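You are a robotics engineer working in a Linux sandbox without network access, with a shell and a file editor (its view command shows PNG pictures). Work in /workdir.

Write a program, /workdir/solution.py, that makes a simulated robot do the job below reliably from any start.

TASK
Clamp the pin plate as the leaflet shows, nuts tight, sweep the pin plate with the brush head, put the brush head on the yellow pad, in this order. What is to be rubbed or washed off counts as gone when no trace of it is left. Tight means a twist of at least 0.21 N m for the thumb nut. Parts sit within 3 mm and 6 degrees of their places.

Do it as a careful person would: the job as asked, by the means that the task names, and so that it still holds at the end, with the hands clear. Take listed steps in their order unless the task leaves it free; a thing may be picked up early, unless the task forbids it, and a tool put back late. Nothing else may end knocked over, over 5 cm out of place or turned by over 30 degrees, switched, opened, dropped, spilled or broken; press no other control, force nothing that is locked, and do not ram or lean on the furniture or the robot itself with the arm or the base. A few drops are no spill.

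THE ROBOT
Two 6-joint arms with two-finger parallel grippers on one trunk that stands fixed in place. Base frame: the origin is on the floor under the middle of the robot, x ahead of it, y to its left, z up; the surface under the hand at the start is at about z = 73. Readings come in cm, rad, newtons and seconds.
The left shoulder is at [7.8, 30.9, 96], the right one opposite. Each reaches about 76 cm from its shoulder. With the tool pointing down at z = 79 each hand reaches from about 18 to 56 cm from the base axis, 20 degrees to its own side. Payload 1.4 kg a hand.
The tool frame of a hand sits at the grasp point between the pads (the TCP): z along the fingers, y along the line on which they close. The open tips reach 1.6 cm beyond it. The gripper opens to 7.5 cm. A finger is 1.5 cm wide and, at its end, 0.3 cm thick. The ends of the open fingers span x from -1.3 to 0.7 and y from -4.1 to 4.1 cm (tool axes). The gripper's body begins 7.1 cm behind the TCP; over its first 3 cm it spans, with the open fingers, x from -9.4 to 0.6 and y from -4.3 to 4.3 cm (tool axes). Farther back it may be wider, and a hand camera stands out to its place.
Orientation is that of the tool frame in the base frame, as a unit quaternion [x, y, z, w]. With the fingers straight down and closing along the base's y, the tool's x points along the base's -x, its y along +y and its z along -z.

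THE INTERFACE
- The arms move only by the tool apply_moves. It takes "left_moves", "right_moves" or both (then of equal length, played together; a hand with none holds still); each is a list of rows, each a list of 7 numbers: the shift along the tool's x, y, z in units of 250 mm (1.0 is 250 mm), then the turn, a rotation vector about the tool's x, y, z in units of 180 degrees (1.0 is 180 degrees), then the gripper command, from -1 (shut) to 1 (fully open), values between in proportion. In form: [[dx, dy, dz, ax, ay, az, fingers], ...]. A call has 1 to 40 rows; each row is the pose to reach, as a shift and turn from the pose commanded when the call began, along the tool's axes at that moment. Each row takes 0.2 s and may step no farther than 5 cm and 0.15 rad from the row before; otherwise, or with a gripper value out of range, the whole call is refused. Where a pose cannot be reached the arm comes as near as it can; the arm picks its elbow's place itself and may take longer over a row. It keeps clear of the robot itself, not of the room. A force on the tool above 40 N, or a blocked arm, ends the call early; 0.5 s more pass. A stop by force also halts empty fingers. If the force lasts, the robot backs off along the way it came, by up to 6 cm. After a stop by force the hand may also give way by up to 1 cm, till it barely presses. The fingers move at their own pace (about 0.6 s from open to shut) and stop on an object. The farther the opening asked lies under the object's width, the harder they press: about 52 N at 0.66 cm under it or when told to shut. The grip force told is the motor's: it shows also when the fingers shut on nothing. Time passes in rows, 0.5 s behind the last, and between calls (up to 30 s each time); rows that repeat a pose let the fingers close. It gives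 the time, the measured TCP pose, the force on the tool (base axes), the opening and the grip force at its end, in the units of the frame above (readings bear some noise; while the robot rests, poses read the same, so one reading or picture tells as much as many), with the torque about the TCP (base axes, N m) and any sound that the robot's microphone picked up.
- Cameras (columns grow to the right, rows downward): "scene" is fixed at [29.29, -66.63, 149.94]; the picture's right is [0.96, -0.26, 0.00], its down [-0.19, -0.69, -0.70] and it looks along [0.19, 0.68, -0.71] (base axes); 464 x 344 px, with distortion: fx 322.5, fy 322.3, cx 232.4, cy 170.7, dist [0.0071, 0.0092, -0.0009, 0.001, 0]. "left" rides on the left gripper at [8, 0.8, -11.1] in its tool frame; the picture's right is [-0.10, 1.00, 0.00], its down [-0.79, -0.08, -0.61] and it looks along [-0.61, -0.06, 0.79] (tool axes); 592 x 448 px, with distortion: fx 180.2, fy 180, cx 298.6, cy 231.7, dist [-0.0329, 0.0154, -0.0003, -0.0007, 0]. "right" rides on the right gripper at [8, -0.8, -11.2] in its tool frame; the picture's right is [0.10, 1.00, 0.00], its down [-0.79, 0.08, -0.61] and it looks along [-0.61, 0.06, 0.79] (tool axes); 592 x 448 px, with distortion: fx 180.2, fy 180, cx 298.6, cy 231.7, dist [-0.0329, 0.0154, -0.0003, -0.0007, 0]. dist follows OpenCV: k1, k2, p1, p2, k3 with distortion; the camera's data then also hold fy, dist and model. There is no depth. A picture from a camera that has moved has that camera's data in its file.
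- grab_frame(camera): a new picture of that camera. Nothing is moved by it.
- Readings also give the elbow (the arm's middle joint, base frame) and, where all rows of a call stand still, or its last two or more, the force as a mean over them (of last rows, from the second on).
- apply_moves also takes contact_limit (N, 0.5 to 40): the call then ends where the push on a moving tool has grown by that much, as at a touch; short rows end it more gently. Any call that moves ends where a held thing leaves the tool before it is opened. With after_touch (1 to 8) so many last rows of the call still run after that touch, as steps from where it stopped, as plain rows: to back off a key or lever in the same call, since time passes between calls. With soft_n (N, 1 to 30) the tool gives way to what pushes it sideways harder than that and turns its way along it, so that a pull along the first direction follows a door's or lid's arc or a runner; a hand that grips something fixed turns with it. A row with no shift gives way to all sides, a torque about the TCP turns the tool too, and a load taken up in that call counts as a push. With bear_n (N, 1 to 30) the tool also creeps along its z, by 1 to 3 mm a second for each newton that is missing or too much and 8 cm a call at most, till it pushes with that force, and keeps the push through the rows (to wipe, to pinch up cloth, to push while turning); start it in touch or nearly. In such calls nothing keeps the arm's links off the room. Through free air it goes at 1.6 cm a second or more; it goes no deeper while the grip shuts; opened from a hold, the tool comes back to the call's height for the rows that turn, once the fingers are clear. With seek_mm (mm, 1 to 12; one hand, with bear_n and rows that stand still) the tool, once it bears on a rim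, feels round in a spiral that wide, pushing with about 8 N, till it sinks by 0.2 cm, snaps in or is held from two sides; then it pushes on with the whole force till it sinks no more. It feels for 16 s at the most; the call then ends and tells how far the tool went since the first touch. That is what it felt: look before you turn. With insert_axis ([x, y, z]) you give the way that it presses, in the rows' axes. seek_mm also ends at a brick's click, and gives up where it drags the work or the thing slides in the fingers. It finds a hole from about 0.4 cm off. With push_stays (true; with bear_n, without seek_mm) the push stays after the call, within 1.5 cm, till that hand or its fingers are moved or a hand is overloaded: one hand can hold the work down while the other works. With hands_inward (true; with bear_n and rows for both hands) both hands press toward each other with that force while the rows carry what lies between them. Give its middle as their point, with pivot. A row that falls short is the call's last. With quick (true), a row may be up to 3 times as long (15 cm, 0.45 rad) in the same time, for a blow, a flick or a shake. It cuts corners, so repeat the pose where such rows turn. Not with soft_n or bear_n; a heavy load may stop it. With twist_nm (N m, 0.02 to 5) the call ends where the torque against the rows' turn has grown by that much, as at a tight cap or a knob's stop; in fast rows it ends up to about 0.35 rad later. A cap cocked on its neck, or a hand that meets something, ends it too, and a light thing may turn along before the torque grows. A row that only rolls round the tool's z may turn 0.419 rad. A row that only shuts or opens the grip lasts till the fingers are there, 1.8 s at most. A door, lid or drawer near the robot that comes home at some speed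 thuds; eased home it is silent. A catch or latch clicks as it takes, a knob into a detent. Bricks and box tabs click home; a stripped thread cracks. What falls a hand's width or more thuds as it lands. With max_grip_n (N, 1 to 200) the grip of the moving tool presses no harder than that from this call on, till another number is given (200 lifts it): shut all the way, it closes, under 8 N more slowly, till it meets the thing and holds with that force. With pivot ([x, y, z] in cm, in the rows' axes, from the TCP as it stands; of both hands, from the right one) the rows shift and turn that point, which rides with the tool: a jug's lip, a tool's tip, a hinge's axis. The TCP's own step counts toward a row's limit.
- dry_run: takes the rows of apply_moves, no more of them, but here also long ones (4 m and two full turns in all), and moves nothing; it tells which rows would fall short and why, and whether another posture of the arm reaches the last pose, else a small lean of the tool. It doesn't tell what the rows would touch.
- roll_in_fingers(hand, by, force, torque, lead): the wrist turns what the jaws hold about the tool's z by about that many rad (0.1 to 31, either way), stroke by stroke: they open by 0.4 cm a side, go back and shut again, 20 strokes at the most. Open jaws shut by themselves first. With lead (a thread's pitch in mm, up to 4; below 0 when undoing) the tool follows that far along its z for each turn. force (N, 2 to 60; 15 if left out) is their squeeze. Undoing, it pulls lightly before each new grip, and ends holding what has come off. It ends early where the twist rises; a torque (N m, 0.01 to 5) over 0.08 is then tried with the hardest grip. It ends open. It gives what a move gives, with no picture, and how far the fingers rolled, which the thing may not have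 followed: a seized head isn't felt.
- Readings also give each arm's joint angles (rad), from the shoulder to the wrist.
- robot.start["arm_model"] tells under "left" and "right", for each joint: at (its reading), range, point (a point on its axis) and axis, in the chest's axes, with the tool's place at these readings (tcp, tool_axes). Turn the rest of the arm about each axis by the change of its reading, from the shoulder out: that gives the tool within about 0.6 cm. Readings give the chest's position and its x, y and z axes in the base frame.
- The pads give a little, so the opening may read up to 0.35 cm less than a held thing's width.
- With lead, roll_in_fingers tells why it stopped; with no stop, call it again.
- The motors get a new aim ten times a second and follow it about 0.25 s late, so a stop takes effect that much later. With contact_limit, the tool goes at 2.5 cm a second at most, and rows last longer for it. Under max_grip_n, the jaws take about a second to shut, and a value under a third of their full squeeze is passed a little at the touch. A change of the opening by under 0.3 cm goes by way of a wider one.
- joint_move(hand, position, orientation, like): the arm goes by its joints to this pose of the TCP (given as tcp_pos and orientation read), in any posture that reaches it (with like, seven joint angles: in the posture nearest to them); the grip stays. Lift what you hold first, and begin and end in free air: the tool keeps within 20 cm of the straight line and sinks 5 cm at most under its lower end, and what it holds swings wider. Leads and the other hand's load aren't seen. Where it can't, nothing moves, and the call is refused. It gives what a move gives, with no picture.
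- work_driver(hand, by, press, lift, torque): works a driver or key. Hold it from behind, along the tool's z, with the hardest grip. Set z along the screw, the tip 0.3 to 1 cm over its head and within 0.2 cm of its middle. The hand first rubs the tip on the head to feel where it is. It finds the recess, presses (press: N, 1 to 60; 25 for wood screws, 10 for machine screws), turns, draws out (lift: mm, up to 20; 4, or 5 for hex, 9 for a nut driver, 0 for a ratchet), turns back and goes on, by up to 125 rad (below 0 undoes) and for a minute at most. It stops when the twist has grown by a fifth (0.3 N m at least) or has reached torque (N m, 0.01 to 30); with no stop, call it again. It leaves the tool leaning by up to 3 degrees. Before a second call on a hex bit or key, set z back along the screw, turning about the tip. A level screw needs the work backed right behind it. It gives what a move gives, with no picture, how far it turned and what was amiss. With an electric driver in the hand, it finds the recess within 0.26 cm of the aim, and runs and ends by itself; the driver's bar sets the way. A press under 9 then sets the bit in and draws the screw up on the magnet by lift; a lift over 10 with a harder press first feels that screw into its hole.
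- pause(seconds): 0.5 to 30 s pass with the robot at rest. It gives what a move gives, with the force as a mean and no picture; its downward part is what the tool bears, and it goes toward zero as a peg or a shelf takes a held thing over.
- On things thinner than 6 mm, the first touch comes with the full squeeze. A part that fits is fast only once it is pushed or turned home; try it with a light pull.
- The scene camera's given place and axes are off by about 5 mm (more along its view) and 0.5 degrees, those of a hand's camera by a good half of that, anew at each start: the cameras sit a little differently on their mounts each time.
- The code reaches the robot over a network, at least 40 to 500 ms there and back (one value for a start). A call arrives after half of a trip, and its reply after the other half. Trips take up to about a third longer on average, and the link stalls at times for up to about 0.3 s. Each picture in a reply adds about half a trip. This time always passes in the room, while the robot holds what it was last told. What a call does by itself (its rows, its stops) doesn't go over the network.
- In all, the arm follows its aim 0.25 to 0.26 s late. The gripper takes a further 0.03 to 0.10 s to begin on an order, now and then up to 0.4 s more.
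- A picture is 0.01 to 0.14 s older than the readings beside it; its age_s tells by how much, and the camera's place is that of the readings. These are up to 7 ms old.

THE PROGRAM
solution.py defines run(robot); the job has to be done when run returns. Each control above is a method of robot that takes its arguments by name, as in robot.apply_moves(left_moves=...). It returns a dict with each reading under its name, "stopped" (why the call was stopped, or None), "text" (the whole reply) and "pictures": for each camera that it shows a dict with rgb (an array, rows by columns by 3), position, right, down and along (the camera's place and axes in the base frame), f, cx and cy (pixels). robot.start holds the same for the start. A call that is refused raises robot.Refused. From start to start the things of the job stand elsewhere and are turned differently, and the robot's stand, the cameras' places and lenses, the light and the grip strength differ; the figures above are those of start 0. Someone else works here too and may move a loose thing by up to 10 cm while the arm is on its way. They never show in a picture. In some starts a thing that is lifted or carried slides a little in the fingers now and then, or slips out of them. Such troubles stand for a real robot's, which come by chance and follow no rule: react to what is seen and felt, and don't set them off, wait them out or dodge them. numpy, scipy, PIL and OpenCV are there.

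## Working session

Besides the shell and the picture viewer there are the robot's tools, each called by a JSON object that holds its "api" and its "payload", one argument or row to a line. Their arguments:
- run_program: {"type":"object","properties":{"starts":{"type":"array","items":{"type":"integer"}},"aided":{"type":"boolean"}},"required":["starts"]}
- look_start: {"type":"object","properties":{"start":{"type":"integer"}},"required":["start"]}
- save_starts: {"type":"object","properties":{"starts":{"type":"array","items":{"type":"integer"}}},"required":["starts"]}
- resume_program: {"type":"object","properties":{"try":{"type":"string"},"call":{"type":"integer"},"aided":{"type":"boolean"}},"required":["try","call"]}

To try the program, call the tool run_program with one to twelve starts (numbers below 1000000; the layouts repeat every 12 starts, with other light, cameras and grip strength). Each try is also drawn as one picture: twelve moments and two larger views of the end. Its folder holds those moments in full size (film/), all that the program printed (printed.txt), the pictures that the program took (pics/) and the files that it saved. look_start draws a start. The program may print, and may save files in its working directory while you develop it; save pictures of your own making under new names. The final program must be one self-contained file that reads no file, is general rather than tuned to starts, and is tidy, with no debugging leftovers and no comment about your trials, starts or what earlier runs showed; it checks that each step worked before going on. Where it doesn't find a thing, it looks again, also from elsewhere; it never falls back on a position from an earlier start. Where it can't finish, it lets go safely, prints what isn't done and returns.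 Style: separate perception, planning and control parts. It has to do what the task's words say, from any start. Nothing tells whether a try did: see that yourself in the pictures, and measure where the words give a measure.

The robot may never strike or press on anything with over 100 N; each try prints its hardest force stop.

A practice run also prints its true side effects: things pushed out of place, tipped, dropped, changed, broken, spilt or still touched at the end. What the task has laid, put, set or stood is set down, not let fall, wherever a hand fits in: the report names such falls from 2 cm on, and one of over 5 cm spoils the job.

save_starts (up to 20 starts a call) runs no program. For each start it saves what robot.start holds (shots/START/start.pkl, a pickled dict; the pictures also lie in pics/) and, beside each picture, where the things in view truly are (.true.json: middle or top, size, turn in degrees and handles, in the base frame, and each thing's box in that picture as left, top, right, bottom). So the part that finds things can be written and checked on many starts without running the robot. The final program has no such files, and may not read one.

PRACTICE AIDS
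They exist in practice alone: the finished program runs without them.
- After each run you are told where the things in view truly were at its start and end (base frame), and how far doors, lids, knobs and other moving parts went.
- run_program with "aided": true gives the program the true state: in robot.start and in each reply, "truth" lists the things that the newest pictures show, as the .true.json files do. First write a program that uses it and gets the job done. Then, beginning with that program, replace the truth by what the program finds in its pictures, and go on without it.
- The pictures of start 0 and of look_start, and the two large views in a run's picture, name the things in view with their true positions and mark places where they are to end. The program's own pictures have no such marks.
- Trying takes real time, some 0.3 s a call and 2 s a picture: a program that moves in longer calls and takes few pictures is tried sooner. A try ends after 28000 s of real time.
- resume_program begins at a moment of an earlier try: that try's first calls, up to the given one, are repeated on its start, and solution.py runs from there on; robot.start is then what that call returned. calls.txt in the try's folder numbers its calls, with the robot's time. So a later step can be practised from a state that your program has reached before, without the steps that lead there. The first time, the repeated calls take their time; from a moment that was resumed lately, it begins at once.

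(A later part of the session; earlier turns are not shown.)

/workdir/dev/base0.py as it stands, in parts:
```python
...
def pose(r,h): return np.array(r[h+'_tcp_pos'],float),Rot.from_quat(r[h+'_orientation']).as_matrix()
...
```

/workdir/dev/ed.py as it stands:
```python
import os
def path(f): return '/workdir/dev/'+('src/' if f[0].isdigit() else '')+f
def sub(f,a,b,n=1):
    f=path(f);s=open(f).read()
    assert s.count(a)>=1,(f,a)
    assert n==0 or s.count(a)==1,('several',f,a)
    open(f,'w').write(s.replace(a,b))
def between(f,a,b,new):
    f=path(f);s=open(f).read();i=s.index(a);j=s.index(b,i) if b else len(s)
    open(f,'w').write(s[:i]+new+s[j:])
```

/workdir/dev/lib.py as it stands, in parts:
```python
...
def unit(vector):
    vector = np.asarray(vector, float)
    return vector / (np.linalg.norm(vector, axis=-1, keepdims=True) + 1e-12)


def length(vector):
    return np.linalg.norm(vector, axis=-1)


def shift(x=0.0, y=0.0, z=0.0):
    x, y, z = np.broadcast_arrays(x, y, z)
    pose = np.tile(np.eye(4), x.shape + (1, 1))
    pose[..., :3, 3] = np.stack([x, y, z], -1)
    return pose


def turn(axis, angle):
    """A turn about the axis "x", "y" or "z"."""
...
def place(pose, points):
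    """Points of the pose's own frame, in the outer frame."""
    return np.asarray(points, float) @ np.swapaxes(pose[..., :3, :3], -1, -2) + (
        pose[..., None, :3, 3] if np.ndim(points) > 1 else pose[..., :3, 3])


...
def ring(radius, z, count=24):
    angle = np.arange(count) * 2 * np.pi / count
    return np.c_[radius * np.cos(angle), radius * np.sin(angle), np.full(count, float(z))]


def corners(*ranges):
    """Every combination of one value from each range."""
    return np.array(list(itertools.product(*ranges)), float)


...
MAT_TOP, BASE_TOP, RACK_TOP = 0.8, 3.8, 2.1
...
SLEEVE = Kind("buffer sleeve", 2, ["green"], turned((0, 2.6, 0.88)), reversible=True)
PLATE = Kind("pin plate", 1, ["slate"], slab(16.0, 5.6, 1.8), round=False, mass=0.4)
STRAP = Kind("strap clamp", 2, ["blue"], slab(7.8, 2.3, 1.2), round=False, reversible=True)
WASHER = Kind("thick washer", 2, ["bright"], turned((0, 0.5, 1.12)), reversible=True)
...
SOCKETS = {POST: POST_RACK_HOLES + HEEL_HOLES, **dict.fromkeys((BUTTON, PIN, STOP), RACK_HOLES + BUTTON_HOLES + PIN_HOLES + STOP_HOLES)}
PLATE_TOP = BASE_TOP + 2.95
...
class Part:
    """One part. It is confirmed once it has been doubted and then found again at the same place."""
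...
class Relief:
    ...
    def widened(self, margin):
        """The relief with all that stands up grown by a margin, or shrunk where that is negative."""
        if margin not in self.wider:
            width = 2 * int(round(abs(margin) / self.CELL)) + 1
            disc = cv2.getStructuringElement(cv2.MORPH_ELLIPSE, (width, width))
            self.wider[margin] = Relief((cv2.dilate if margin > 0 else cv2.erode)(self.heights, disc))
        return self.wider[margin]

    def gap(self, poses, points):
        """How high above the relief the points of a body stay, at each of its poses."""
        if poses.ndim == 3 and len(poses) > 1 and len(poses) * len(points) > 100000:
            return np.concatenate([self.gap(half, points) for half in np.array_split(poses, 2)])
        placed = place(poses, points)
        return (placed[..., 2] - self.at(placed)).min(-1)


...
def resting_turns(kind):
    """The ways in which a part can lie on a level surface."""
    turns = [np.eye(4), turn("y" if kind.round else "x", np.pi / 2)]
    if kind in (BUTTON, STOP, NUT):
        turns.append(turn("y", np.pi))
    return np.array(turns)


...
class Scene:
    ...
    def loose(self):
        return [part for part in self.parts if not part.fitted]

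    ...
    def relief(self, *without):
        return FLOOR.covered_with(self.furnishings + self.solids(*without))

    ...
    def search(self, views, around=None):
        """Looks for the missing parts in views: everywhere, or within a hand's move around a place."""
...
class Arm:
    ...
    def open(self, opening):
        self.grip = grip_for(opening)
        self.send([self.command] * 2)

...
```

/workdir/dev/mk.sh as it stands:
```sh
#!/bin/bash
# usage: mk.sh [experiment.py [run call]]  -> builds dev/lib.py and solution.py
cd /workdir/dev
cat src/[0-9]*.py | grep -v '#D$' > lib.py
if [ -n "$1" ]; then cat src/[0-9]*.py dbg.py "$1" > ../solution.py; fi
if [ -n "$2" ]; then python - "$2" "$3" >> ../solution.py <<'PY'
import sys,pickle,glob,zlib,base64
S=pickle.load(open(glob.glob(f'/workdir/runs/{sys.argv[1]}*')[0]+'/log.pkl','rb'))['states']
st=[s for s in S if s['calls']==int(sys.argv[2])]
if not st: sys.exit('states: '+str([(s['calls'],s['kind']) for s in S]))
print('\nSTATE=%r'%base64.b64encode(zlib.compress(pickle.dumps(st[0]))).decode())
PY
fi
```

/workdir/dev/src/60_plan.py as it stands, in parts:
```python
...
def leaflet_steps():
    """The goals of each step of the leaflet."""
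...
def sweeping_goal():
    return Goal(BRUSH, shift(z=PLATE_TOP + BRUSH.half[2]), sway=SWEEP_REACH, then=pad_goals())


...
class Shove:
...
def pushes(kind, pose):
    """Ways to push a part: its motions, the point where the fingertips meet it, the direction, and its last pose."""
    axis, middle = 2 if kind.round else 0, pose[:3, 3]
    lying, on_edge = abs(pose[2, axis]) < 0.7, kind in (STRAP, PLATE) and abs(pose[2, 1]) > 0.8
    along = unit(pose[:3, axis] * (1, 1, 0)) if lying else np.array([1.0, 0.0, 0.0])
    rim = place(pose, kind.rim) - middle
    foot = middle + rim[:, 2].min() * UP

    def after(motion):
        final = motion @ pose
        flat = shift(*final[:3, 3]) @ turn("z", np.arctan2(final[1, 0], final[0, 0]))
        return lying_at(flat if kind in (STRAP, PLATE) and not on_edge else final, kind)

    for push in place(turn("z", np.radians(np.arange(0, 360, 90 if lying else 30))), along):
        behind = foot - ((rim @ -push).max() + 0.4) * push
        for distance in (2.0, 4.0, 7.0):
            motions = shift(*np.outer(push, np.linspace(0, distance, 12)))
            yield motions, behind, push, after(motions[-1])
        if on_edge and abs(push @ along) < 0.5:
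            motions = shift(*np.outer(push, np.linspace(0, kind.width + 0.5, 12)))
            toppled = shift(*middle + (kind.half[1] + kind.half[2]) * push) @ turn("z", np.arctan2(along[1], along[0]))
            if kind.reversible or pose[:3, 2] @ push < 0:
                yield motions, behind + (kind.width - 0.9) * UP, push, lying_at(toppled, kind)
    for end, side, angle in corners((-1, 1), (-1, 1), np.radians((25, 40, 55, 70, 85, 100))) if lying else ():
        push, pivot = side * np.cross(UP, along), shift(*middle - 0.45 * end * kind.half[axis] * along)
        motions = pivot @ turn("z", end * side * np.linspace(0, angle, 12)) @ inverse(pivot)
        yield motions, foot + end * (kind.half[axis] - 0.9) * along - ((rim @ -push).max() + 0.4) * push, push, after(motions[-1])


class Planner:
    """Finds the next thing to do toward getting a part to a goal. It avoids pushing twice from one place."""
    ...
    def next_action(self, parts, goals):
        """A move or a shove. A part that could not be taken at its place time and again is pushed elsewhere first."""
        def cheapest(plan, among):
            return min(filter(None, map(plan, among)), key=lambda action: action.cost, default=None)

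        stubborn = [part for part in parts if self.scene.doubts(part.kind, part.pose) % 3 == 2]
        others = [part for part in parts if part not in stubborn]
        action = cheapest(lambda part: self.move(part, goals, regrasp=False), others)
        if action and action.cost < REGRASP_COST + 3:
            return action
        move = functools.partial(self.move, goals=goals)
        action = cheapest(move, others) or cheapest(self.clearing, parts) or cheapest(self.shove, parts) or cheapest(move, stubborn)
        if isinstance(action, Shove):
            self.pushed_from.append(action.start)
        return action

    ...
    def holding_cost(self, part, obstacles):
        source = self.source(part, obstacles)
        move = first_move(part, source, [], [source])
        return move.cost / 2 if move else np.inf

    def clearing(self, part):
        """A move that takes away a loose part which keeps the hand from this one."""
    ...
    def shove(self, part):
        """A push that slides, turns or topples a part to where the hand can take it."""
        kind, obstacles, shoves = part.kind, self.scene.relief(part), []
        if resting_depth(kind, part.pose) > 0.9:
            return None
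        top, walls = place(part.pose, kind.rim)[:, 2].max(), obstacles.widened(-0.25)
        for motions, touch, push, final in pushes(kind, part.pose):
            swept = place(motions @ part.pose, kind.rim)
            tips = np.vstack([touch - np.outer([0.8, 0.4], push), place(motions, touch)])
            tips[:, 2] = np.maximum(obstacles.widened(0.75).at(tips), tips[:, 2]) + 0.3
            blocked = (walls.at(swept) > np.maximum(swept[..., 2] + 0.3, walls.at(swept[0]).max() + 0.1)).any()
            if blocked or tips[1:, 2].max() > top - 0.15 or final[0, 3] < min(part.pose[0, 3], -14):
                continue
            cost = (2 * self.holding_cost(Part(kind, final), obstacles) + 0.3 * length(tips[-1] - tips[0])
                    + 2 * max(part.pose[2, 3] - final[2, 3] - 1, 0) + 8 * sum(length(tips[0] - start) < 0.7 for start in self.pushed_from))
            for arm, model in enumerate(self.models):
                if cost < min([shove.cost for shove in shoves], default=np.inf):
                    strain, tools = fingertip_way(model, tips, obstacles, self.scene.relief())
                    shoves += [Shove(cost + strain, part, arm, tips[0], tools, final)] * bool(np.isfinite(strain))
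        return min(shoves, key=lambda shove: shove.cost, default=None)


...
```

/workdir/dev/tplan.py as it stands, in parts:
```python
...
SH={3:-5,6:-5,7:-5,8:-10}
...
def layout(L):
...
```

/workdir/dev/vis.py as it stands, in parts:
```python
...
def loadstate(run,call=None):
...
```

```bash
cd /workdir/dev; sed -i 's/part.pose) % 3 == 2\]/part.pose) % 4 == 3]/' src/60_plan.py; ./mk.sh e0.py; export OMP_NUM_THREADS=1; cat > tmd.py <<'E'
from tplan import *
def models(L,k):
    M=[]
    for m0 in ref[k]:
        m=copy.deepcopy(m0);m.shunned=[];m.base=shift(0,-SH.get(L,0)+(0,-5)[k],0)@m0.base;M.append(m)
    return M
ref=loadstate('028_start49',246)[1],loadstate('028_start54',120)[1]
def case(seed):
    rng=np.random.default_rng(seed)
    L=int(rng.integers(12));sc=layout(L)[0];M=models(L,int(rng.integers(2)))
    steps=leaflet_steps()+[[sweeping_goal()]];G=[g for s in steps for g in s];n=int(rng.integers(len(G)))
    for g in G[:n]:
        p=next((p for p in sc.loose() if p.kind is g.kind),None)
        if p is None: p=Part(g.kind,g.pose);sc.parts.append(p)
        p.pose,p.fitted,g.part=g.pose,True,p
    g=G[n];p=next((p for p in sc.loose() if p.kind is g.kind),None)
    if p is None: return None
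    k=p.kind;ob=sc.relief(p);rests=resting_turns(k)
    r=rests[0] if k in (PLATE,WASHER) else rests[int(rng.random()<.15)] if k is STRAP else rests[1] if (k in SOCKETS or k is SLEEVE) and rng.random()<.8 else rests[rng.integers(len(rests))]
    if k in SOCKETS and r[2,2]>.5: r=rests[1]
    at=p.pose[:2,3]+rng.random()*(g.pose-p.pose)[:2,3]+rng.normal(size=2)*2.5
    T=turn('z',rng.uniform(0,6.3))@r;pts=np.vstack([place(T,k.rim)*(s,s,0) for s in (1,.7,.4)])
    offs=corners(np.arange(-8,8,.15),np.arange(-8,8,.15),[0]);offs=offs[np.argsort(length(offs))]
    for chunk in np.array_split(offs,40):
        h=ob.at(pts+chunk[:,None]+(*at,0));ok=(np.ptp(h,axis=1)<.05)&(np.abs(h[:,:1]-np.array([0,MAT_TOP,RACK_TOP,BASE_TOP,PLATE_TOP])).min(1)<.02)
        if ok.any():
            T=shift(*(chunk[ok][0][:2]+at))@T;T=shift(z=-ob.gap(T,k.rim))@T;break
    else: return None
    p.pose=T
    if T[0,3]<-21: return None
    return L,sc,M,p,[x for x in next(s for s in steps if g in s) if not x.part]
if __name__=='__main__':
  tot=0;t0=time.time()
  for seed in (range(int(sys.argv[1]),int(sys.argv[2])) if sys.argv[1]!='l' else map(int,sys.argv[2:])):
    c=case(seed)
    if not c: continue
    L,sc,M,p,goals=c;PL=Planner(sc,M);tot+=1;T=p.pose;t=time.time()
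    c=PL.holding_cost(p,sc.relief(p))
    if not np.isfinite(c):
        a=PL.clearing(p) or PL.shove(p);r='FAIL' if not a else 'shove %.1f %s'%(a.cost,(a.end-T)[:3,3].round(1)) if isinstance(a,Shove) else 'clear'
        print(seed,r,'L',L,p.kind.name,T[:3,3].round(1),'z',T[:3,2].round(1),'x',T[:3,0].round(1),'%.0fs'%(time.time()-t),flush=True)
  print(tot,time.time()-t0)
E
(timeout 500 python tmd.py 0 220 > a.txt 2>&1 & timeout 500 python tmd.py 220 440 > b.txt 2>&1; wait); cat a.txt b.txt | cut -c1-170
```

```text
5 clear L 8 rest button [16.6 13.1  0.7] z [-0.8  0.5  0. ] x [-0.  0. -1.] 3s
12 shove 5.5 [0.2 2.  0. ] L 7 brush head [18.3 16.7  1.8] z [ 1.  -0.1  0. ] x [0.1 1.  0. ] 1s
13 FAIL L 10 thick washer [ -2.3 -10.    4. ] z [0. 0. 1.] x [ 0.9 -0.3  0. ] 1s
14 FAIL L 1 strap clamp [3.7 8.5 4.4] z [0. 0. 1.] x [ 0.1 -1.   0. ] 1s
17 FAIL L 8 rest button [ 0.6 16.7  1.5] z [-0.8 -0.7  0. ] x [-0. -0. -1.] 1s
19 shove 9.9 [ 1.  -0.3  0. ] L 7 heel post [14.8 -5.8  1.1] z [ 0.2 -1.   0. ] x [ 0. -0. -1.] 2s
21 clear L 3 heel post [ 15.8 -11.4   1.1] z [-0.9  0.5  0. ] x [-0.  0. -1.] 7s
22 FAIL L 9 strap clamp [  2.6 -11.4   4.9] z [-0.8 -0.6  0. ] x [ 0.6 -0.8  0. ] 0s
31 shove 4.6 [ 0.  -0.3  0. ] L 6 buffer sleeve [11.2 -3.9  1.7] z [0.9 0.3 0. ] x [ 0.  0. -1.] 6s
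37 FAIL L 1 strap clamp [3.9 8.2 4.9] z [-0.1 -1.   0. ] x [ 1.  -0.1  0. ] 0s
50 FAIL L 9 strap clamp [  1.3 -10.9   4.4] z [0. 0. 1.] x [0.9 0.4 0. ] 1s
53 shove 7.4 [-1.7  3.6  0. ] L 9 strap clamp [ -3.8 -10.    4.4] z [0. 0. 1.] x [ 0.4 -0.9  0. ] 2s
58 shove 6.0 [ 1.3 -2.1  0. ] L 6 pin plate [  3.4 -29.4   1.7] z [0. 0. 1.] x [0.6 0.8 0. ] 1s
68 clear L 5 buffer sleeve [  6.6 -18.1   1.7] z [0.7 0.7 0. ] x [ 0.  0. -1.] 1s
69 shove 6.1 [ 0.1 -0.8  0. ] L 0 strap clamp [  1.2 -11.4   4.4] z [0. 0. 1.] x [-1.  -0.3  0. ] 1s
72 shove 4.1 [1.3 0.9 0. ] L 11 pin plate [  5.9 -23.8   1.7] z [0. 0. 1.] x [-0.4  0.9  0. ] 1s
77 FAIL L 0 strap clamp [ -2.8 -11.1   4.4] z [0. 0. 1.] x [ 0.3 -0.9  0. ] 1s
79 FAIL L 1 thumb nut [-2.6 10.1  4.6] z [0. 0. 1.] x [0.7 0.7 0. ] 5s
82 FAIL L 8 strap clamp [-3.4  8.2  4.4] z [0. 0. 1.] x [0.2 1.  0. ] 1s
91 shove 16.1 [ 1.  -0.3  0. ] L 8 heel post [14.9  2.5  1.1] z [-0.2  1.   0. ] x [-0.  0. -1.] 2s
93 shove 10.2 [ 6.9 -1.1  0. ] L 11 strap clamp [ -1.  -17.    1.4] z [0. 0. 1.] x [ 1.  -0.2  0. ] 0s
102 clear L 5 buffer sleeve [  4.8 -27.7   1.7] z [ 0.8 -0.6  0. ] x [ 0. -0. -1.] 1s
105 shove 14.2 [1.4 0.3 0. ] L 3 brush head [18.7  6.8  1.8] z [ 1.  -0.3  0. ] x [0.3 1.  0. ] 0s
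117 shove 12.7 [-0.4  0.   0. ] L 1 stop pin [ 9.4 13.8  1.7] z [-0.3 -1.   0. ] x [-0. -0. -1.] 1s
121 FAIL L 3 heel post [10.4  4.4  1.9] z [-0.9  0.3  0. ] x [-0.  0. -1.] 1s
127 shove 3.6 [3.4 2.1 0. ] L 6 pin plate [  4.  -30.    1.7] z [0. 0. 1.] x [-0.9 -0.5  0. ] 1s
128 shove 17.5 [-0. -7.  0.] L 8 thick washer [-4.2 -3.7  4. ] z [0. 0. 1.] x [-0.9 -0.5  0. ] 4s
131 FAIL L 5 stop pin [20.4  4.8  0.9] z [ 0.8 -0.6  0. ] x [ 0. -0. -1.] 2s
136 FAIL L 11 strap clamp [ -0.1 -18.2   2. ] z [-0.3 -0.9  0. ] x [ 0.9 -0.3  0. ] 0s
142 shove 9.1 [-0.4 -0.1  0. ] L 0 buffer sleeve [  0.9 -11.    4.7] z [0.1 1.  0. ] x [ 0.  0. -1.] 4s
150 shove 9.6 [-4.   0.4  0. ] L 6 pin plate [ 4.3 -6.9  4.7] z [0. 0. 1.] x [-0.1 -1.   0. ] 1s
153 FAIL L 8 strap clamp [4.2 6.6 4.9] z [0.7 0.8 0. ] x [-0.8  0.7  0. ] 0s
154 shove 2.6 [1.8 1.  0. ] L 3 pin plate [  4.7 -27.1   1.7] z [0. 0. 1.] x [0.9 0.5 0. ] 1s
161 shove 5.4 [ 1.5 -0.4  0. ] L 11 pin plate [  6.3 -23.7   1.7] z [0. 0. 1.] x [0.5 0.9 0. ] 2s
163 FAIL L 5 rest button [9.5 7.1 1.5] z [-0.7  0.7  0. ] x [-0.  0. -1.] 1s
171 FAIL L 9 strap clamp [  2.4 -18.5   1.4] z [0. 0. 1.] x [-0.8  0.6  0. ] 0s
175 FAIL L 8 rest button [23.1 16.3  0.7] z [ 0.4 -0.9  0. ] x [ 0. -0. -1.] 1s
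177 FAIL L 8 heel post [10.2  6.1  1.9] z [ 0.3 -1.   0. ] x [ 0. -0. -1.] 3s
188 FAIL L 5 thumb nut [  2.6 -10.3   4.6] z [-0.  0. -1.] x [ 0.9 -0.4 -0. ] 1s
192 shove 11.9 [-0.5  0.2  0. ] L 9 rest button [20.2  9.5  0.7] z [-0.1  1.   0. ] x [-0.  0. -1.] 2s
200 FAIL L 0 stop pin [17.5  1.5  0.9] z [-1.  -0.2  0. ] x [-0. -0. -1.] 2s
205 112.434237241745
220 shove 4.8 [4.  0.3 0. ] L 9 pin plate [0.4 1.3 4.7] z [0. 0. 1.] x [ 0.1 -1.   0. ] 1s
229 FAIL L 6 heel post [ 9.9 -0.4  1.9] z [-0.6  0.8  0. ] x [-0.  0. -1.] 1s
234 shove 18.1 [-0.3 -0.7  0.3] L 5 stop pin [14.8  1.8  0.9] z [ 0.6 -0.8  0. ] x [ 0. -0. -1.] 2s
245 shove 17.2 [-2.4  3.2  0.1] L 11 heel post [17.1 -2.8  1.1] z [ 0.6 -0.8  0. ] x [ 0. -0. -1.] 2s
250 shove 8.7 [ 1.4 -1.  -0.5] L 4 strap clamp [ -2.6 -18.8   2. ] z [ 0.8 -0.6  0. ] x [0.6 0.8 0. ] 0s
261 shove 11.4 [-2.8 -1.9  0. ] L 5 pin plate [-0.7 -3.2  4.7] z [0. 0. 1.] x [ 0.1 -1.   0. ] 1s
262 FAIL L 8 strap clamp [4.  6.2 4.4] z [0. 0. 1.] x [-0.5  0.9  0. ] 0s
287 FAIL L 11 strap clamp [4.  7.5 4.9] z [0.5 0.9 0. ] x [-0.9  0.5  0. ] 0s
302 FAIL L 9 thumb nut [-2.7  9.4  4.6] z [ 0.  0. -1.] x [-0. -1. -0.] 1s
317 FAIL L 2 thumb nut [ 2.7 -9.7  4.6] z [0. 0. 1.] x [-0.4  0.9  0. ] 3s
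323 FAIL L 9 strap clamp [  1.  -18.5   1.4] z [0. 0. 1.] x [0.8 0.6 0. ] 0s
337 FAIL L 3 stop pin [9.9 5.3 1.7] z [ 0.7 -0.7  0. ] x [ 0. -0. -1.] 1s
338 shove 5.1 [ 1.7 -1.   0. ] L 6 pin plate [  6.4 -25.    1.7] z [0. 0. 1.] x [0.5 0.9 0. ] 1s
339 shove 7.2 [0.2 7.  0. ] L 0 strap clamp [-4.1  7.2  4.4] z [0. 0. 1.] x [0. 1. 0.] 2s
346 shove 4.4 [-1.3  1.1 -0.5] L 6 strap clamp [  5.1 -37.7   2. ] z [-0.8  0.6  0. ] x [-0.6 -0.8  0. ] 1s
348 clear L 2 buffer sleeve [  5.7 -18.9   1.7] z [-0.7 -0.7  0. ] x [-0. -0. -1.] 1s
362 shove 3.4 [0.3 0.5 0. ] L 8 locating pin [ 3.2 28.8  1.5] z [ 0.6 -0.8  0. ] x [ 0. -0. -1.] 2s
366 FAIL L 0 locating pin [ 9.  11.2  1.5] z [ 0.5 -0.9  0. ] x [ 0. -0. -1.] 0s
367 shove 18.4 [-0.3 -0.7  0.3] L 8 stop pin [14.8  7.   0.9] z [ 0.6 -0.8  0. ] x [ 0. -0. -1.] 2s
370 FAIL L 4 strap clamp [-4.4 -7.4  4.9] z [0.9 0.4 0. ] x [-0.4  0.9  0. ] 0s
371 shove 15.3 [0.4 0.3 0. ] L 11 heel post [20.   2.   1.1] z [-0.8  0.6  0. ] x [-0.  0. -1.] 3s
373 shove 18.2 [0. 7. 0.] L 6 thick washer [-4.5 -1.4  4. ] z [0. 0. 1.] x [-0.5 -0.8  0. ] 4s
378 shove 11.8 [ 0. -2.  0.] L 7 thick washer [ -9.  -15.5   1.1] z [0. 0. 1.] x [ 0.5 -0.9  0. ] 7s
381 FAIL L 9 strap clamp [ -1.3 -10.9   4.4] z [0. 0. 1.] x [-0.9  0.4  0. ] 1s
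396 shove 9.3 [1.1 1.3 0. ] L 7 heel post [ 16.6 -12.    1.1] z [-0.  1.  0.] x [-0.  0. -1.] 4s
399 shove 12.2 [ 0.3 -0.2  0. ] L 11 rest button [14.6 14.9  0.7] z [0.7 0.7 0. ] x [ 0.  0. -1.] 2s
402 clear L 8 locating pin [ 5.5 23.6  1.5] z [0.6 0.8 0. ] x [ 0.  0. -1.] 3s
408 shove 13.1 [0.7 0.2 0. ] L 4 rest button [14.7 11.7  0.7] z [-0.5 -0.9  0. ] x [-0. -0. -1.] 2s
410 FAIL L 4 thumb nut [-2.6 -9.4  4.6] z [-0. -0. -1.] x [ 0.2  1.  -0. ] 1s
413 shove 9.2 [ 0.2 -0.3  0. ] L 3 buffer sleeve [ 23.  -21.4   0.9] z [0.6 0.8 0. ] x [ 0.  0. -1.] 6s
414 shove 7.2 [0.4 0.9 0. ] L 11 heel post [11.  -0.9  1.9] z [ 0.6 -0.8  0. ] x [ 0. -0. -1.] 3s
415 shove 4.1 [-2.5  3.1  0. ] L 4 pin plate [ 0.6 -5.7  4.7] z [0. 0. 1.] x [ 0.6 -0.8  0. ] 1s
423 FAIL L 6 buffer sleeve [ 9.6 -8.1  1.7] z [-0.2 -1.   0. ] x [-0. -0. -1.] 2s
434 shove 5.0 [ 3.8 -1.3  0. ] L 10 pin plate [  6.1 -23.9   1.7] z [0. 0. 1.] x [0.3 0.9 0. ] 2s
206 112.01259660720825
```

```bash
cd /workdir/dev; cat > t10.py <<'E'
import glob,re
for d in sorted(glob.glob('/workdir/runs/0[23]*')):
    try: lines=open(d+'/notes.txt').read().split('\n')
    except: continue
    n=sum('shut ' in l for l in lines);out=[]
    for i,l in enumerate(lines):
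        if 'held thing left' in l:
            src=next(x for x in lines[i::-1] if '==' in x);g=re.search(r'real=\d+ (.*?) (left|right) [\d.]+ (\[.*?\]).*-> (\[.*?\])',src)
            so=next((x for x in lines[i:] if 'sought' in x),'');fo=[x for x in lines[i:i+12] if ' found ' in x]
            shut=next(x for x in lines[i::-1] if 'shut ' in x)
            out.append(f"   {g and g[1]} {g and g[3]}->{g and g[4]} calls {int(l.split()[0])-int(shut.split()[0])} {re.search(r'row \d+',l)[0]} at {re.findall(r'\[[-\d. ]+\]',so)[:1]} found {[re.findall(r'at (\[.*?\] tilt \d+)',f) for f in fo]}")
    if n>5: print(d[-11:],n,'grasps',*(['\n'+o for o in out]))
E
python t10.py | sed 's/  */ /g' | cut -c1-220
```

```text
020_start21 8 grasps
022_start21 15 grasps 
 brush head [ 6.7 27.6 5.3]->[ 0. 0. 11.2] calls 2 row 10 at [] found []
026_start36 19 grasps
026_start38 21 grasps 
 strap clamp [ -4.2 -35.1 1.4]->[-13.5 -6. 1.4] calls 2 row 2 at ['[ -4.4 -35.2 3. ]'] found [['[ -4. -35.3 1.4] tilt 0']]
026_start40 19 grasps
026_start44 21 grasps
028_start49 12 grasps
028_start51 21 grasps
028_start53 23 grasps 
 None None->None calls 10 row 8 at ['[ 17.4 -36.1 0.6]'] found [['[ 17.9 -36.1 0.6] tilt 0']]
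028_start55 12 grasps 
 None None->None calls 29 row 8 at [] found []
028_start57 20 grasps 
 thumb nut [ 11.1 -41. 1.6]->[ 0. 10.2 10. ] calls 2 row 8 at ['[ 14.2 -24.7 5.3]'] found [['[ 11.7 -38.9 1.6] tilt 0']]
028_start58 19 grasps
028_start59 22 grasps
029_start60 18 grasps
029_start61 12 grasps
029_start62 20 grasps
029_start64 19 grasps
029_start65 21 grasps
029_start66 20 grasps
029_start67 18 grasps
029_start68 19 grasps
031_start69 18 grasps
031_start70 14 grasps 
 rest button [ 4. 40.1 2. ]->[1.5 5.8 3.7] calls 2 row 12 at ['[ 6.2 26.6 10.7]'] found [['[15.3 24. 1.2] tilt 0'], ['[ 4.1 39.5 2. ] tilt 0']] 
 strap clamp [ -4.2 -22.4 1.4]->[ 0. 10.8 7.4] calls 2 row 11 at ['[ -0.9 -18.6 13.8]'] found [['[ -1.6 -24.7 1.4] tilt 0']]
031_start71 19 grasps
031_start73 23 grasps
031_start74 24 grasps 
 heel post [-14.4 -1.9 1.9]->[ 0. 13.4 5. ] calls 2 row 14 at ['[-8.1 1.5 10.2]'] found [['[-10.3 -2.6 1.9] tilt 90']] 
 brush head [-13.2 28.6 2.6]->[ 0. 0. 11.2] calls 2 row 10 at ['[-11.9 27.6 9. ]'] found [['[-13.8 29.4 2.6] tilt 90']]
031_start75 20 grasps
031_start85 20 grasps 
 buffer sleeve [ 9.1 -43.2 1.7]->[-15. 6. 1.7] calls 5 row 23 at ['[-14.5 6. 3.1]'] found [['[-14.6 6. 1.7] tilt 90']]
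031_start86 21 grasps
```

```bash
cd /workdir/dev; export OMP_NUM_THREADS=1; cat > p8.py <<'E'
from ed import *
between('60_plan.py','    for push in place(turn("z", np.radians(np.arange(0, 360, 90','        if on_edge and abs','''    squarely = list(place(turn("z", np.arange(4) * np.pi / 2), along)) if lying else []
    for push in squarely + list(ring(1.0, 0.0, 12)):
        behind = foot - ((rim @ -push).max() + 0.4) * push
        for distance in (2.0, 4.0, 7.0, 11.0):
            motions = shift(*np.outer(push, np.linspace(0, distance, 12)))
            yield motions, behind, push, after(motions[-1])
''')
sub('60_plan.py','if on_edge and abs(push @ along) < 0.5:','if on_edge and abs(push @ along) < 0.4:')
sub('60_plan.py','''    along = unit(pose[:3, axis] * (1, 1, 0)) if lying else np.array([1.0, 0.0, 0.0])
''','''    along = unit(pose[:3, axis] * (1, 1, 0))
''')
between('60_plan.py','            cost = (2 * self.holding_cost(Part(kind, final)','            for arm, model in enumerate(self.models):\n                if cost <','''            room = sum(obstacles.widened(margin).at(final[:3, 3]) < final[2, 3] for margin in (2.0, 3.0, 4.0, 5.0))
            aslant = abs(np.sin(2 * np.arccos(push @ unit(part.pose[:3, 2 * kind.round] * (1, 1, 0)) * 0.9999)))
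            cost = (min(2 * self.holding_cost(Part(kind, final), obstacles), 40 - 3 * room + 0.5 * final[0, 3])
                    + 0.3 * length(tips[-1] - tips[0]) + 5 * aslant + 2 * max(part.pose[2, 3] - final[2, 3] - 1, 0)
                    + 8 * sum(length(tips[0] - start) < 0.7 for start in self.pushed_from))
''')
E
python p8.py; ./mk.sh e0.py; F=$(cat a.txt b.txt | grep FAIL | cut -d' ' -f1); F1=$(echo $F | cut -d' ' -f1-17); F2=$(echo $F | cut -d' ' -f18-); (timeout 500 python tmd.py l $F1 > c.txt 2>&1 & timeout 500 python tmd.py l $F2 > d.txt 2>&1; wait); cat c.txt d.txt | cut -c1-170
```

```text
13 FAIL L 10 thick washer [ -2.3 -10.    4. ] z [0. 0. 1.] x [ 0.9 -0.3  0. ] 2s
14 shove 43.1 [-0.7 -0.2  0. ] L 1 strap clamp [3.7 8.5 4.4] z [0. 0. 1.] x [ 0.1 -1.   0. ] 2s
17 shove 14.2 [-11.   0.   0.] L 8 rest button [ 0.6 16.7  1.5] z [-0.8 -0.7  0. ] x [-0. -0. -1.] 2s
22 shove 40.2 [0.5 0.6 0. ] L 9 strap clamp [  2.6 -11.4   4.9] z [-0.8 -0.6  0. ] x [ 0.6 -0.8  0. ] 1s
37 shove 43.1 [-2.   0.2  0. ] L 1 strap clamp [3.9 8.2 4.9] z [-0.1 -1.   0. ] x [ 1.  -0.1  0. ] 1s
50 shove 42.0 [-0.4  0.6  0. ] L 9 strap clamp [  1.3 -10.9   4.4] z [0. 0. 1.] x [0.9 0.4 0. ] 1s
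77 shove 41.6 [ 0.7 -1.9  0. ] L 0 strap clamp [ -2.8 -11.1   4.4] z [0. 0. 1.] x [ 0.3 -0.9  0. ] 2s
79 FAIL L 1 thumb nut [-2.6 10.1  4.6] z [0. 0. 1.] x [0.7 0.7 0. ] 4s
82 shove 38.2 [0.3 2.  0. ] L 8 strap clamp [-3.4  8.2  4.4] z [0. 0. 1.] x [0.2 1.  0. ] 2s
121 FAIL L 3 heel post [10.4  4.4  1.9] z [-0.9  0.3  0. ] x [-0.  0. -1.] 2s
131 shove 14.5 [0. 7. 0.] L 5 stop pin [20.4  4.8  0.9] z [ 0.8 -0.6  0. ] x [ 0. -0. -1.] 5s
136 shove 37.8 [-10.4   3.5   0. ] L 11 strap clamp [ -0.1 -18.2   2. ] z [-0.3 -0.9  0. ] x [ 0.9 -0.3  0. ] 1s
153 shove 45.4 [-0.6 -0.5  0. ] L 8 strap clamp [4.2 6.6 4.9] z [0.7 0.8 0. ] x [-0.8  0.7  0. ] 1s
163 shove 47.4 [-0.2 -0.1  0. ] L 5 rest button [9.5 7.1 1.5] z [-0.7  0.7  0. ] x [-0.  0. -1.] 3s
171 shove 10.8 [2. 0. 0.] L 9 strap clamp [  2.4 -18.5   1.4] z [0. 0. 1.] x [-0.8  0.6  0. ] 1s
175 shove 50.2 [-1.4  3.7  0. ] L 8 rest button [23.1 16.3  0.7] z [ 0.4 -0.9  0. ] x [ 0. -0. -1.] 2s
177 shove 48.1 [0. 2. 0.] L 8 heel post [10.2  6.1  1.9] z [ 0.3 -1.   0. ] x [ 0. -0. -1.] 5s
17 35.19645714759827
188 FAIL L 5 thumb nut [  2.6 -10.3   4.6] z [-0.  0. -1.] x [ 0.9 -0.4 -0. ] 1s
200 shove 19.9 [ 0. 11.  0.] L 0 stop pin [17.5  1.5  0.9] z [-1.  -0.2  0. ] x [-0. -0. -1.] 4s
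229 shove 46.7 [-0.4 -0.2  0. ] L 6 heel post [ 9.9 -0.4  1.9] z [-0.6  0.8  0. ] x [-0.  0. -1.] 4s
262 FAIL L 8 strap clamp [4.  6.2 4.4] z [0. 0. 1.] x [-0.5  0.9  0. ] 1s
287 shove 43.3 [-0.5 -0.6  0. ] L 11 strap clamp [4.  7.5 4.9] z [0.5 0.9 0. ] x [-0.9  0.5  0. ] 1s
302 FAIL L 9 thumb nut [-2.7  9.4  4.6] z [ 0.  0. -1.] x [-0. -1. -0.] 1s
317 FAIL L 2 thumb nut [ 2.7 -9.7  4.6] z [0. 0. 1.] x [-0.4  0.9  0. ] 3s
323 shove 12.4 [-4.  0.  0.] L 9 strap clamp [  1.  -18.5   1.4] z [0. 0. 1.] x [0.8 0.6 0. ] 1s
337 FAIL L 3 stop pin [9.9 5.3 1.7] z [ 0.7 -0.7  0. ] x [ 0. -0. -1.] 1s
366 shove 47.2 [-0.3 -0.1  0. ] L 0 locating pin [ 9.  11.2  1.5] z [ 0.5 -0.9  0. ] x [ 0. -0. -1.] 2s
370 shove 29.1 [-4.  10.2  0. ] L 4 strap clamp [-4.4 -7.4  4.9] z [0.9 0.4 0. ] x [-0.4  0.9  0. ] 1s
381 shove 41.4 [0.4 0.6 0. ] L 9 strap clamp [ -1.3 -10.9   4.4] z [0. 0. 1.] x [-0.9  0.4  0. ] 1s
410 FAIL L 4 thumb nut [-2.6 -9.4  4.6] z [-0. -0. -1.] x [ 0.2  1.  -0. ] 1s
423 shove 13.4 [-0. -7.  0.] L 6 buffer sleeve [ 9.6 -8.1  1.7] z [-0.2 -1.   0. ] x [-0. -0. -1.] 4s
14 24.238425970077515
```

```bash
cd /workdir/dev; ls; ls src; wc -l src/* lib.py; cat mk.sh; cat e0.py; cat tplan.py
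```

```text
a.txt
b.txt
ba.py
ba2.py
base0.py
c.txt
col.py
cols.pkl
d.txt
db.pkl
dbg.py
det0.pkl
det1.pkl
det10.pkl
det11.pkl
det2.pkl
det3.pkl
det4.pkl
det5.pkl
det6.pkl
det7.pkl
det8.pkl
det9.pkl
e0.py
e1.py
e2.py
e3.py
e4.py
e5.py
e6.py
e7.py
ed.py
fithand.py
fitparts.py
fitshape.py
fr.py
fr2.py
kerr.py
kerr2.py
kin0.py
leaf.py
lib.py
mc1.pkl
mc1.txt
mc2.pkl
mc2.txt
mk.sh
p1.py
p2.py
p3.py
p4.py
p5.py
p6.py
p7.py
p8.py
phys.py
po.pkl
poses.pkl
sm.py
src
src_bak1
src_bak2
src_bak3
src_bak4
src_bak5
src_bak6
src_bak7
src_bak8
src_bak9
t.py
t1.py
t10.py
t2.py
t3.py
t4.py
t5.py
t6.py
t7.py
t8.py
t9.py
tdet.py
tdet2.py
tdet3.py
tfin.py
tflow.py
thand.py
thand2.py
tins.py
tmc.py
tmd.py
tmem.py
tplan.py
treg.py
truthdb.py
util.py
vis.py
x.py
00_head.py
10_geometry.py
20_bench.py
25_hand.py
27_parts.py
28_relief.py
30_kinematics.py
40_view.py
42_outline.py
44_colour.py
46_detect.py
50_scene.py
55_grips.py
60_plan.py
62_watch.py
70_arm.py
80_job.py
    13 src/00_head.py
   108 src/10_geometry.py
    96 src/20_bench.py
    29 src/25_hand.py
    85 src/27_parts.py
    52 src/28_relief.py
    63 src/30_kinematics.py
   355 src/40_view.py
    77 src/42_outline.py
   103 src/44_colour.py
   254 src/46_detect.py
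   180 src/50_scene.py
   199 src/55_grips.py
   375 src/60_plan.py
    71 src/62_watch.py
   228 src/70_arm.py
   514 src/80_job.py
  2763 lib.py
  5565 total
#!/bin/bash
# usage: mk.sh [experiment.py [run call]]  -> builds dev/lib.py and solution.py
cd /workdir/dev
cat src/[0-9]*.py | grep -v '#D$' > lib.py
if [ -n "$1" ]; then cat src/[0-9]*.py dbg.py "$1" > ../solution.py; fi
if [ -n "$2" ]; then python - "$2" "$3" >> ../solution.py <<'PY'
import sys,pickle,glob,zlib,base64
S=pickle.load(open(glob.glob(f'/workdir/runs/{sys.argv[1]}*')[0]+'/log.pkl','rb'))['states']
st=[s for s in S if s['calls']==int(sys.argv[2])]
if not st: sys.exit('states: '+str([(s['calls'],s['kind']) for s in S]))
print('\nSTATE=%r'%base64.b64encode(zlib.compress(pickle.dumps(st[0]))).decode())
PY
fi

from vis import *
import sys,time
SH={3:-5,6:-5,7:-5,8:-10}
def BT(s): return shift(47.3,2+SH.get(s%12,0),73)
def layout(L):
    s=Scene();s.furnishings,P=pickle.load(open(f'det{L}.pkl','rb'));s.parts=[Part(KN[n],T) for n,T in P]
    if L==5:
        s.parts=[p for p in s.parts if length(p.pose[:2,3]-(-9,50))>4]+[Part(BRUSH,shift(-8.35,48,1.7)@turn('z',np.arctan2(.9,-.43)+np.pi/2)@turn('x',np.pi/2))]
    for p in s.parts:
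        if p.kind in(PLATE,STRAP) and p.pose[2,2]<0: p.pose=p.pose@turn('x',np.pi)
    M=[ArmModel(h,BT(L)) for h in SIDES]
    for m in M: m.anchor=np.array([0,.8,1.2,1,0,0])
    return s,M
if __name__=='__main__':
  for L in map(int,sys.argv[1:]):
    sc,M=layout(L);print('== L',L,'strokes',[[len(turning_stroke(m,on_stud(NUT,s,NUT_LEVEL).pose[:3,3])) for m in M] for s in STUDS]);PL=Planner(sc,M)
    for goals in leaflet_steps()+[[sweeping_goal()]]:
        for _ in range(9):
            G=[g for g in goals if g.part is None];P=[p for p in sc.parts if p.kind is goals[0].kind and not p.fitted]
            if not G or not P: break
            t=time.time();m=PL.next_action(P,G)
            if m is None: print('   NO PLAN',P[0].kind.name,[(p.pose[:3,3],p.pose[:3,2]) for p in P],f'{time.time()-t:.1f}s');[setattr(p,'fitted',True) or setattr(p,'pose',g.pose) for p,g in zip(P,G)];break
            if isinstance(m,Shove): print('SHOVE',m.part.kind.name,SIDES[m.arm],round(m.cost,1),m.part.pose[:3,3],m.end[:3,3],desc(m.tools[0]),f'{time.time()-t:.1f}s');m.part.pose=m.end;continue
            if m.cost>11 or not m.goal or len(sys.argv)==2: print(f'{m.part.kind.name:14s}{SIDES[m.arm]:6s}{m.cost:5.1f}',m.part.pose[:3,3].round(1),desc(m.start@m.grip),f'w{m.width:.1f} ->',m.end[:3,3].round(1),desc(m.end@m.grip),'' if m.goal else 'STOP',f'{time.time()-t:.1f}s',flush=True)
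            m.part.pose=m.target.pose
            if m.goal: m.goal.part=m.part;m.part.fitted=True;m.part.pose=m.goal.pose
    if m and m.goal and m.goal.sway:
        o=PL.onward(m,pad_goals());print('   onward',o and (round(o.cost,1),bool(o.goal)))
```

```bash
cd /workdir/dev; export OMP_NUM_THREADS=1; (python tplan.py 0 1 2 3 4 5 > a.txt 2>&1 &  python tplan.py 6 7 8 9 10 11 > b.txt 2>&1; wait); cat a.txt b.txt | cut -c1-220
```

```text
== L 0 strokes [[32, 0], [0, 32]]
SHOVE strap clamp right 7.8 [ 19.06 -24.47   0.6 ] [ 17.63 -23.05   0.6 ] lean 25 hd  -86 pit   0 jaw  25 4.3s
strap clamp   right  16.7 [ 17.6 -23.1   0.6] lean 25 hd   10 pit  25 jaw   0 w2.3 -> [-13.5  15.    1.4] lean 25 hd   60 pit  25 jaw   0 STOP 2.3s
   onward (np.float32(0.9), True)
== L 1 strokes [[32, 0], [0, 32]]
SHOVE strap clamp right 7.7 [ 19.37 -27.42   0.6 ] [ 18.39 -26.72   0.6 ] lean 25 hd  -89 pit   0 jaw  25 4.4s
strap clamp   right  17.2 [ 18.4 -26.7   0.6] lean 25 hd   34 pit  25 jaw   0 w2.3 -> [-13.5  15.    1.4] lean 25 hd   60 pit  25 jaw   0 STOP 2.3s
brush head    left   22.5 [18.6 -0.5  3.5] lean 32 hd  -85 pit  11 jaw  29 w4.8 -> [-13.5  28.5   2.6] lean 15 hd   30 pit  15 jaw   0 STOP 2.6s
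   onward (np.float32(7.0), True)
== L 2 strokes [[32, 0], [0, 32]]
heel post     right  16.6 [  4.1 -32.1   1.9] lean 16 hd  -81 pit  -5 jaw  15 w2.1 -> [-15.  -10.5   1.9] lean  5 hd   90 pit  -5 jaw   0 STOP 9.8s
buffer sleeve right  15.5 [  3.1 -36.    1.7] lean  0 hd   47 pit  -0 jaw  -0 w1.8 -> [-15.    6.    1.7] lean  0 hd   90 pit   0 jaw   0 STOP 14.0s
brush head    left   24.1 [20.2  7.6  1.6] lean 48 hd  -64 pit  48 jaw  -4 w4.8 -> [ 7.5 31.5  2.6] lean 50 hd   30 pit  50 jaw   0 STOP 2.2s
   onward (np.float32(7.0), True)
== L 3 strokes [[32, 0], [0, 32]]
rest button   left   27.2 [19.1 20.7  0.7] lean 30 hd    9 pit  30 jaw   0 w1.4 -> [-4.5  4.5  4.5] lean 30 hd  -30 pit  30 jaw   0 STOP 16.2s
rest button   left   32.2 [-3.  45.4  1.2] lean 30 hd   95 pit -30 jaw   0 w1.4 -> [ -6.  -12.    4.5] lean 60 hd  -60 pit  60 jaw   0 STOP 7.5s
   onward (np.float32(3.5), True)
== L 4 strokes [[32, 0], [0, 32]]
   onward (np.float32(0.9), True)
== L 5 strokes [[32, 0], [0, 32]]
locating pin  left   23.1 [ 4.9 27.3  1.5] lean  0 hd    4 pit   0 jaw  -0 w1.4 -> [-6.  -3.   4.5] lean  0 hd -120 pit   0 jaw   0 STOP 10.4s
locating pin  right  11.1 [-6.  -3.   4.5] lean 60 hd   60 pit  60 jaw   0 w1.4 -> [ 1.5 -5.8  4.3] lean 30 hd  150 pit -30 jaw   0  0.2s
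heel post     right  13.7 [  2.8 -31.2   1.9] lean  0 hd   87 pit   0 jaw   0 w2.1 -> [-15.    7.5   1.9] lean  0 hd   90 pit   0 jaw   0 STOP 7.5s
SHOVE strap clamp right 8.1 [ 16.64 -36.27   0.66] [ 18.32 -35.16   0.6 ] lean 35 hd   -7 pit  35 jaw   0 4.9s
   onward (np.float32(7.0), True)
== L 6 strokes [[32, 0], [0, 32]]
stop pin      left   20.5 [17.2 27.1  0.9] lean 25 hd   -1 pit  25 jaw  -0 w1.8 -> [-15.   33.    1.7] lean 25 hd   90 pit  25 jaw   0 STOP 6.5s
strap clamp   right  16.0 [  3.4 -41.7   1.4] lean  0 hd  -21 pit   0 jaw  -0 w2.3 -> [-13.5  -9.    1.4] lean  0 hd   -0 pit   0 jaw   0 STOP 2.5s
   onward (np.float32(3.5), True)
== L 7 strokes [[32, 0], [0, 32]]
SHOVE strap clamp right 6.6 [ 14.05 -13.17   0.93] [ 15.48 -13.93   1.4 ] lean 35 hd   83 pit  30 jaw -17 5.2s
strap clamp   right  16.7 [ 15.5 -13.9   1.4] lean 25 hd   34 pit  25 jaw   0 w2.3 -> [-13.5  16.5   1.4] lean 25 hd   30 pit  25 jaw   0 STOP 2.4s
   onward (np.float32(3.0), True)
== L 8 strokes [[31, 1], [0, 32]]
   onward (np.float32(2.4), True)
== L 9 strokes [[32, 0], [0, 32]]
   onward (np.float32(0.9), True)
== L 10 strokes [[32, 0], [0, 32]]
   onward (np.float32(0.9), True)
== L 11 strokes [[32, 0], [0, 32]]
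locating pin  left   23.7 [ 5.2 33.7  1.5] lean  0 hd   -5 pit   0 jaw  -0 w1.4 -> [-15.   33.    1.5] lean  0 hd   90 pit   0 jaw   0 STOP 9.4s
locating pin  left   11.7 [-15.   33.    1.5] lean 35 hd   90 pit -35 jaw   0 w1.4 -> [ 1.5 -5.8  4.3] lean 55 hd  -30 pit  55 jaw   0  0.2s
   onward (np.float32(3.2), True)
```

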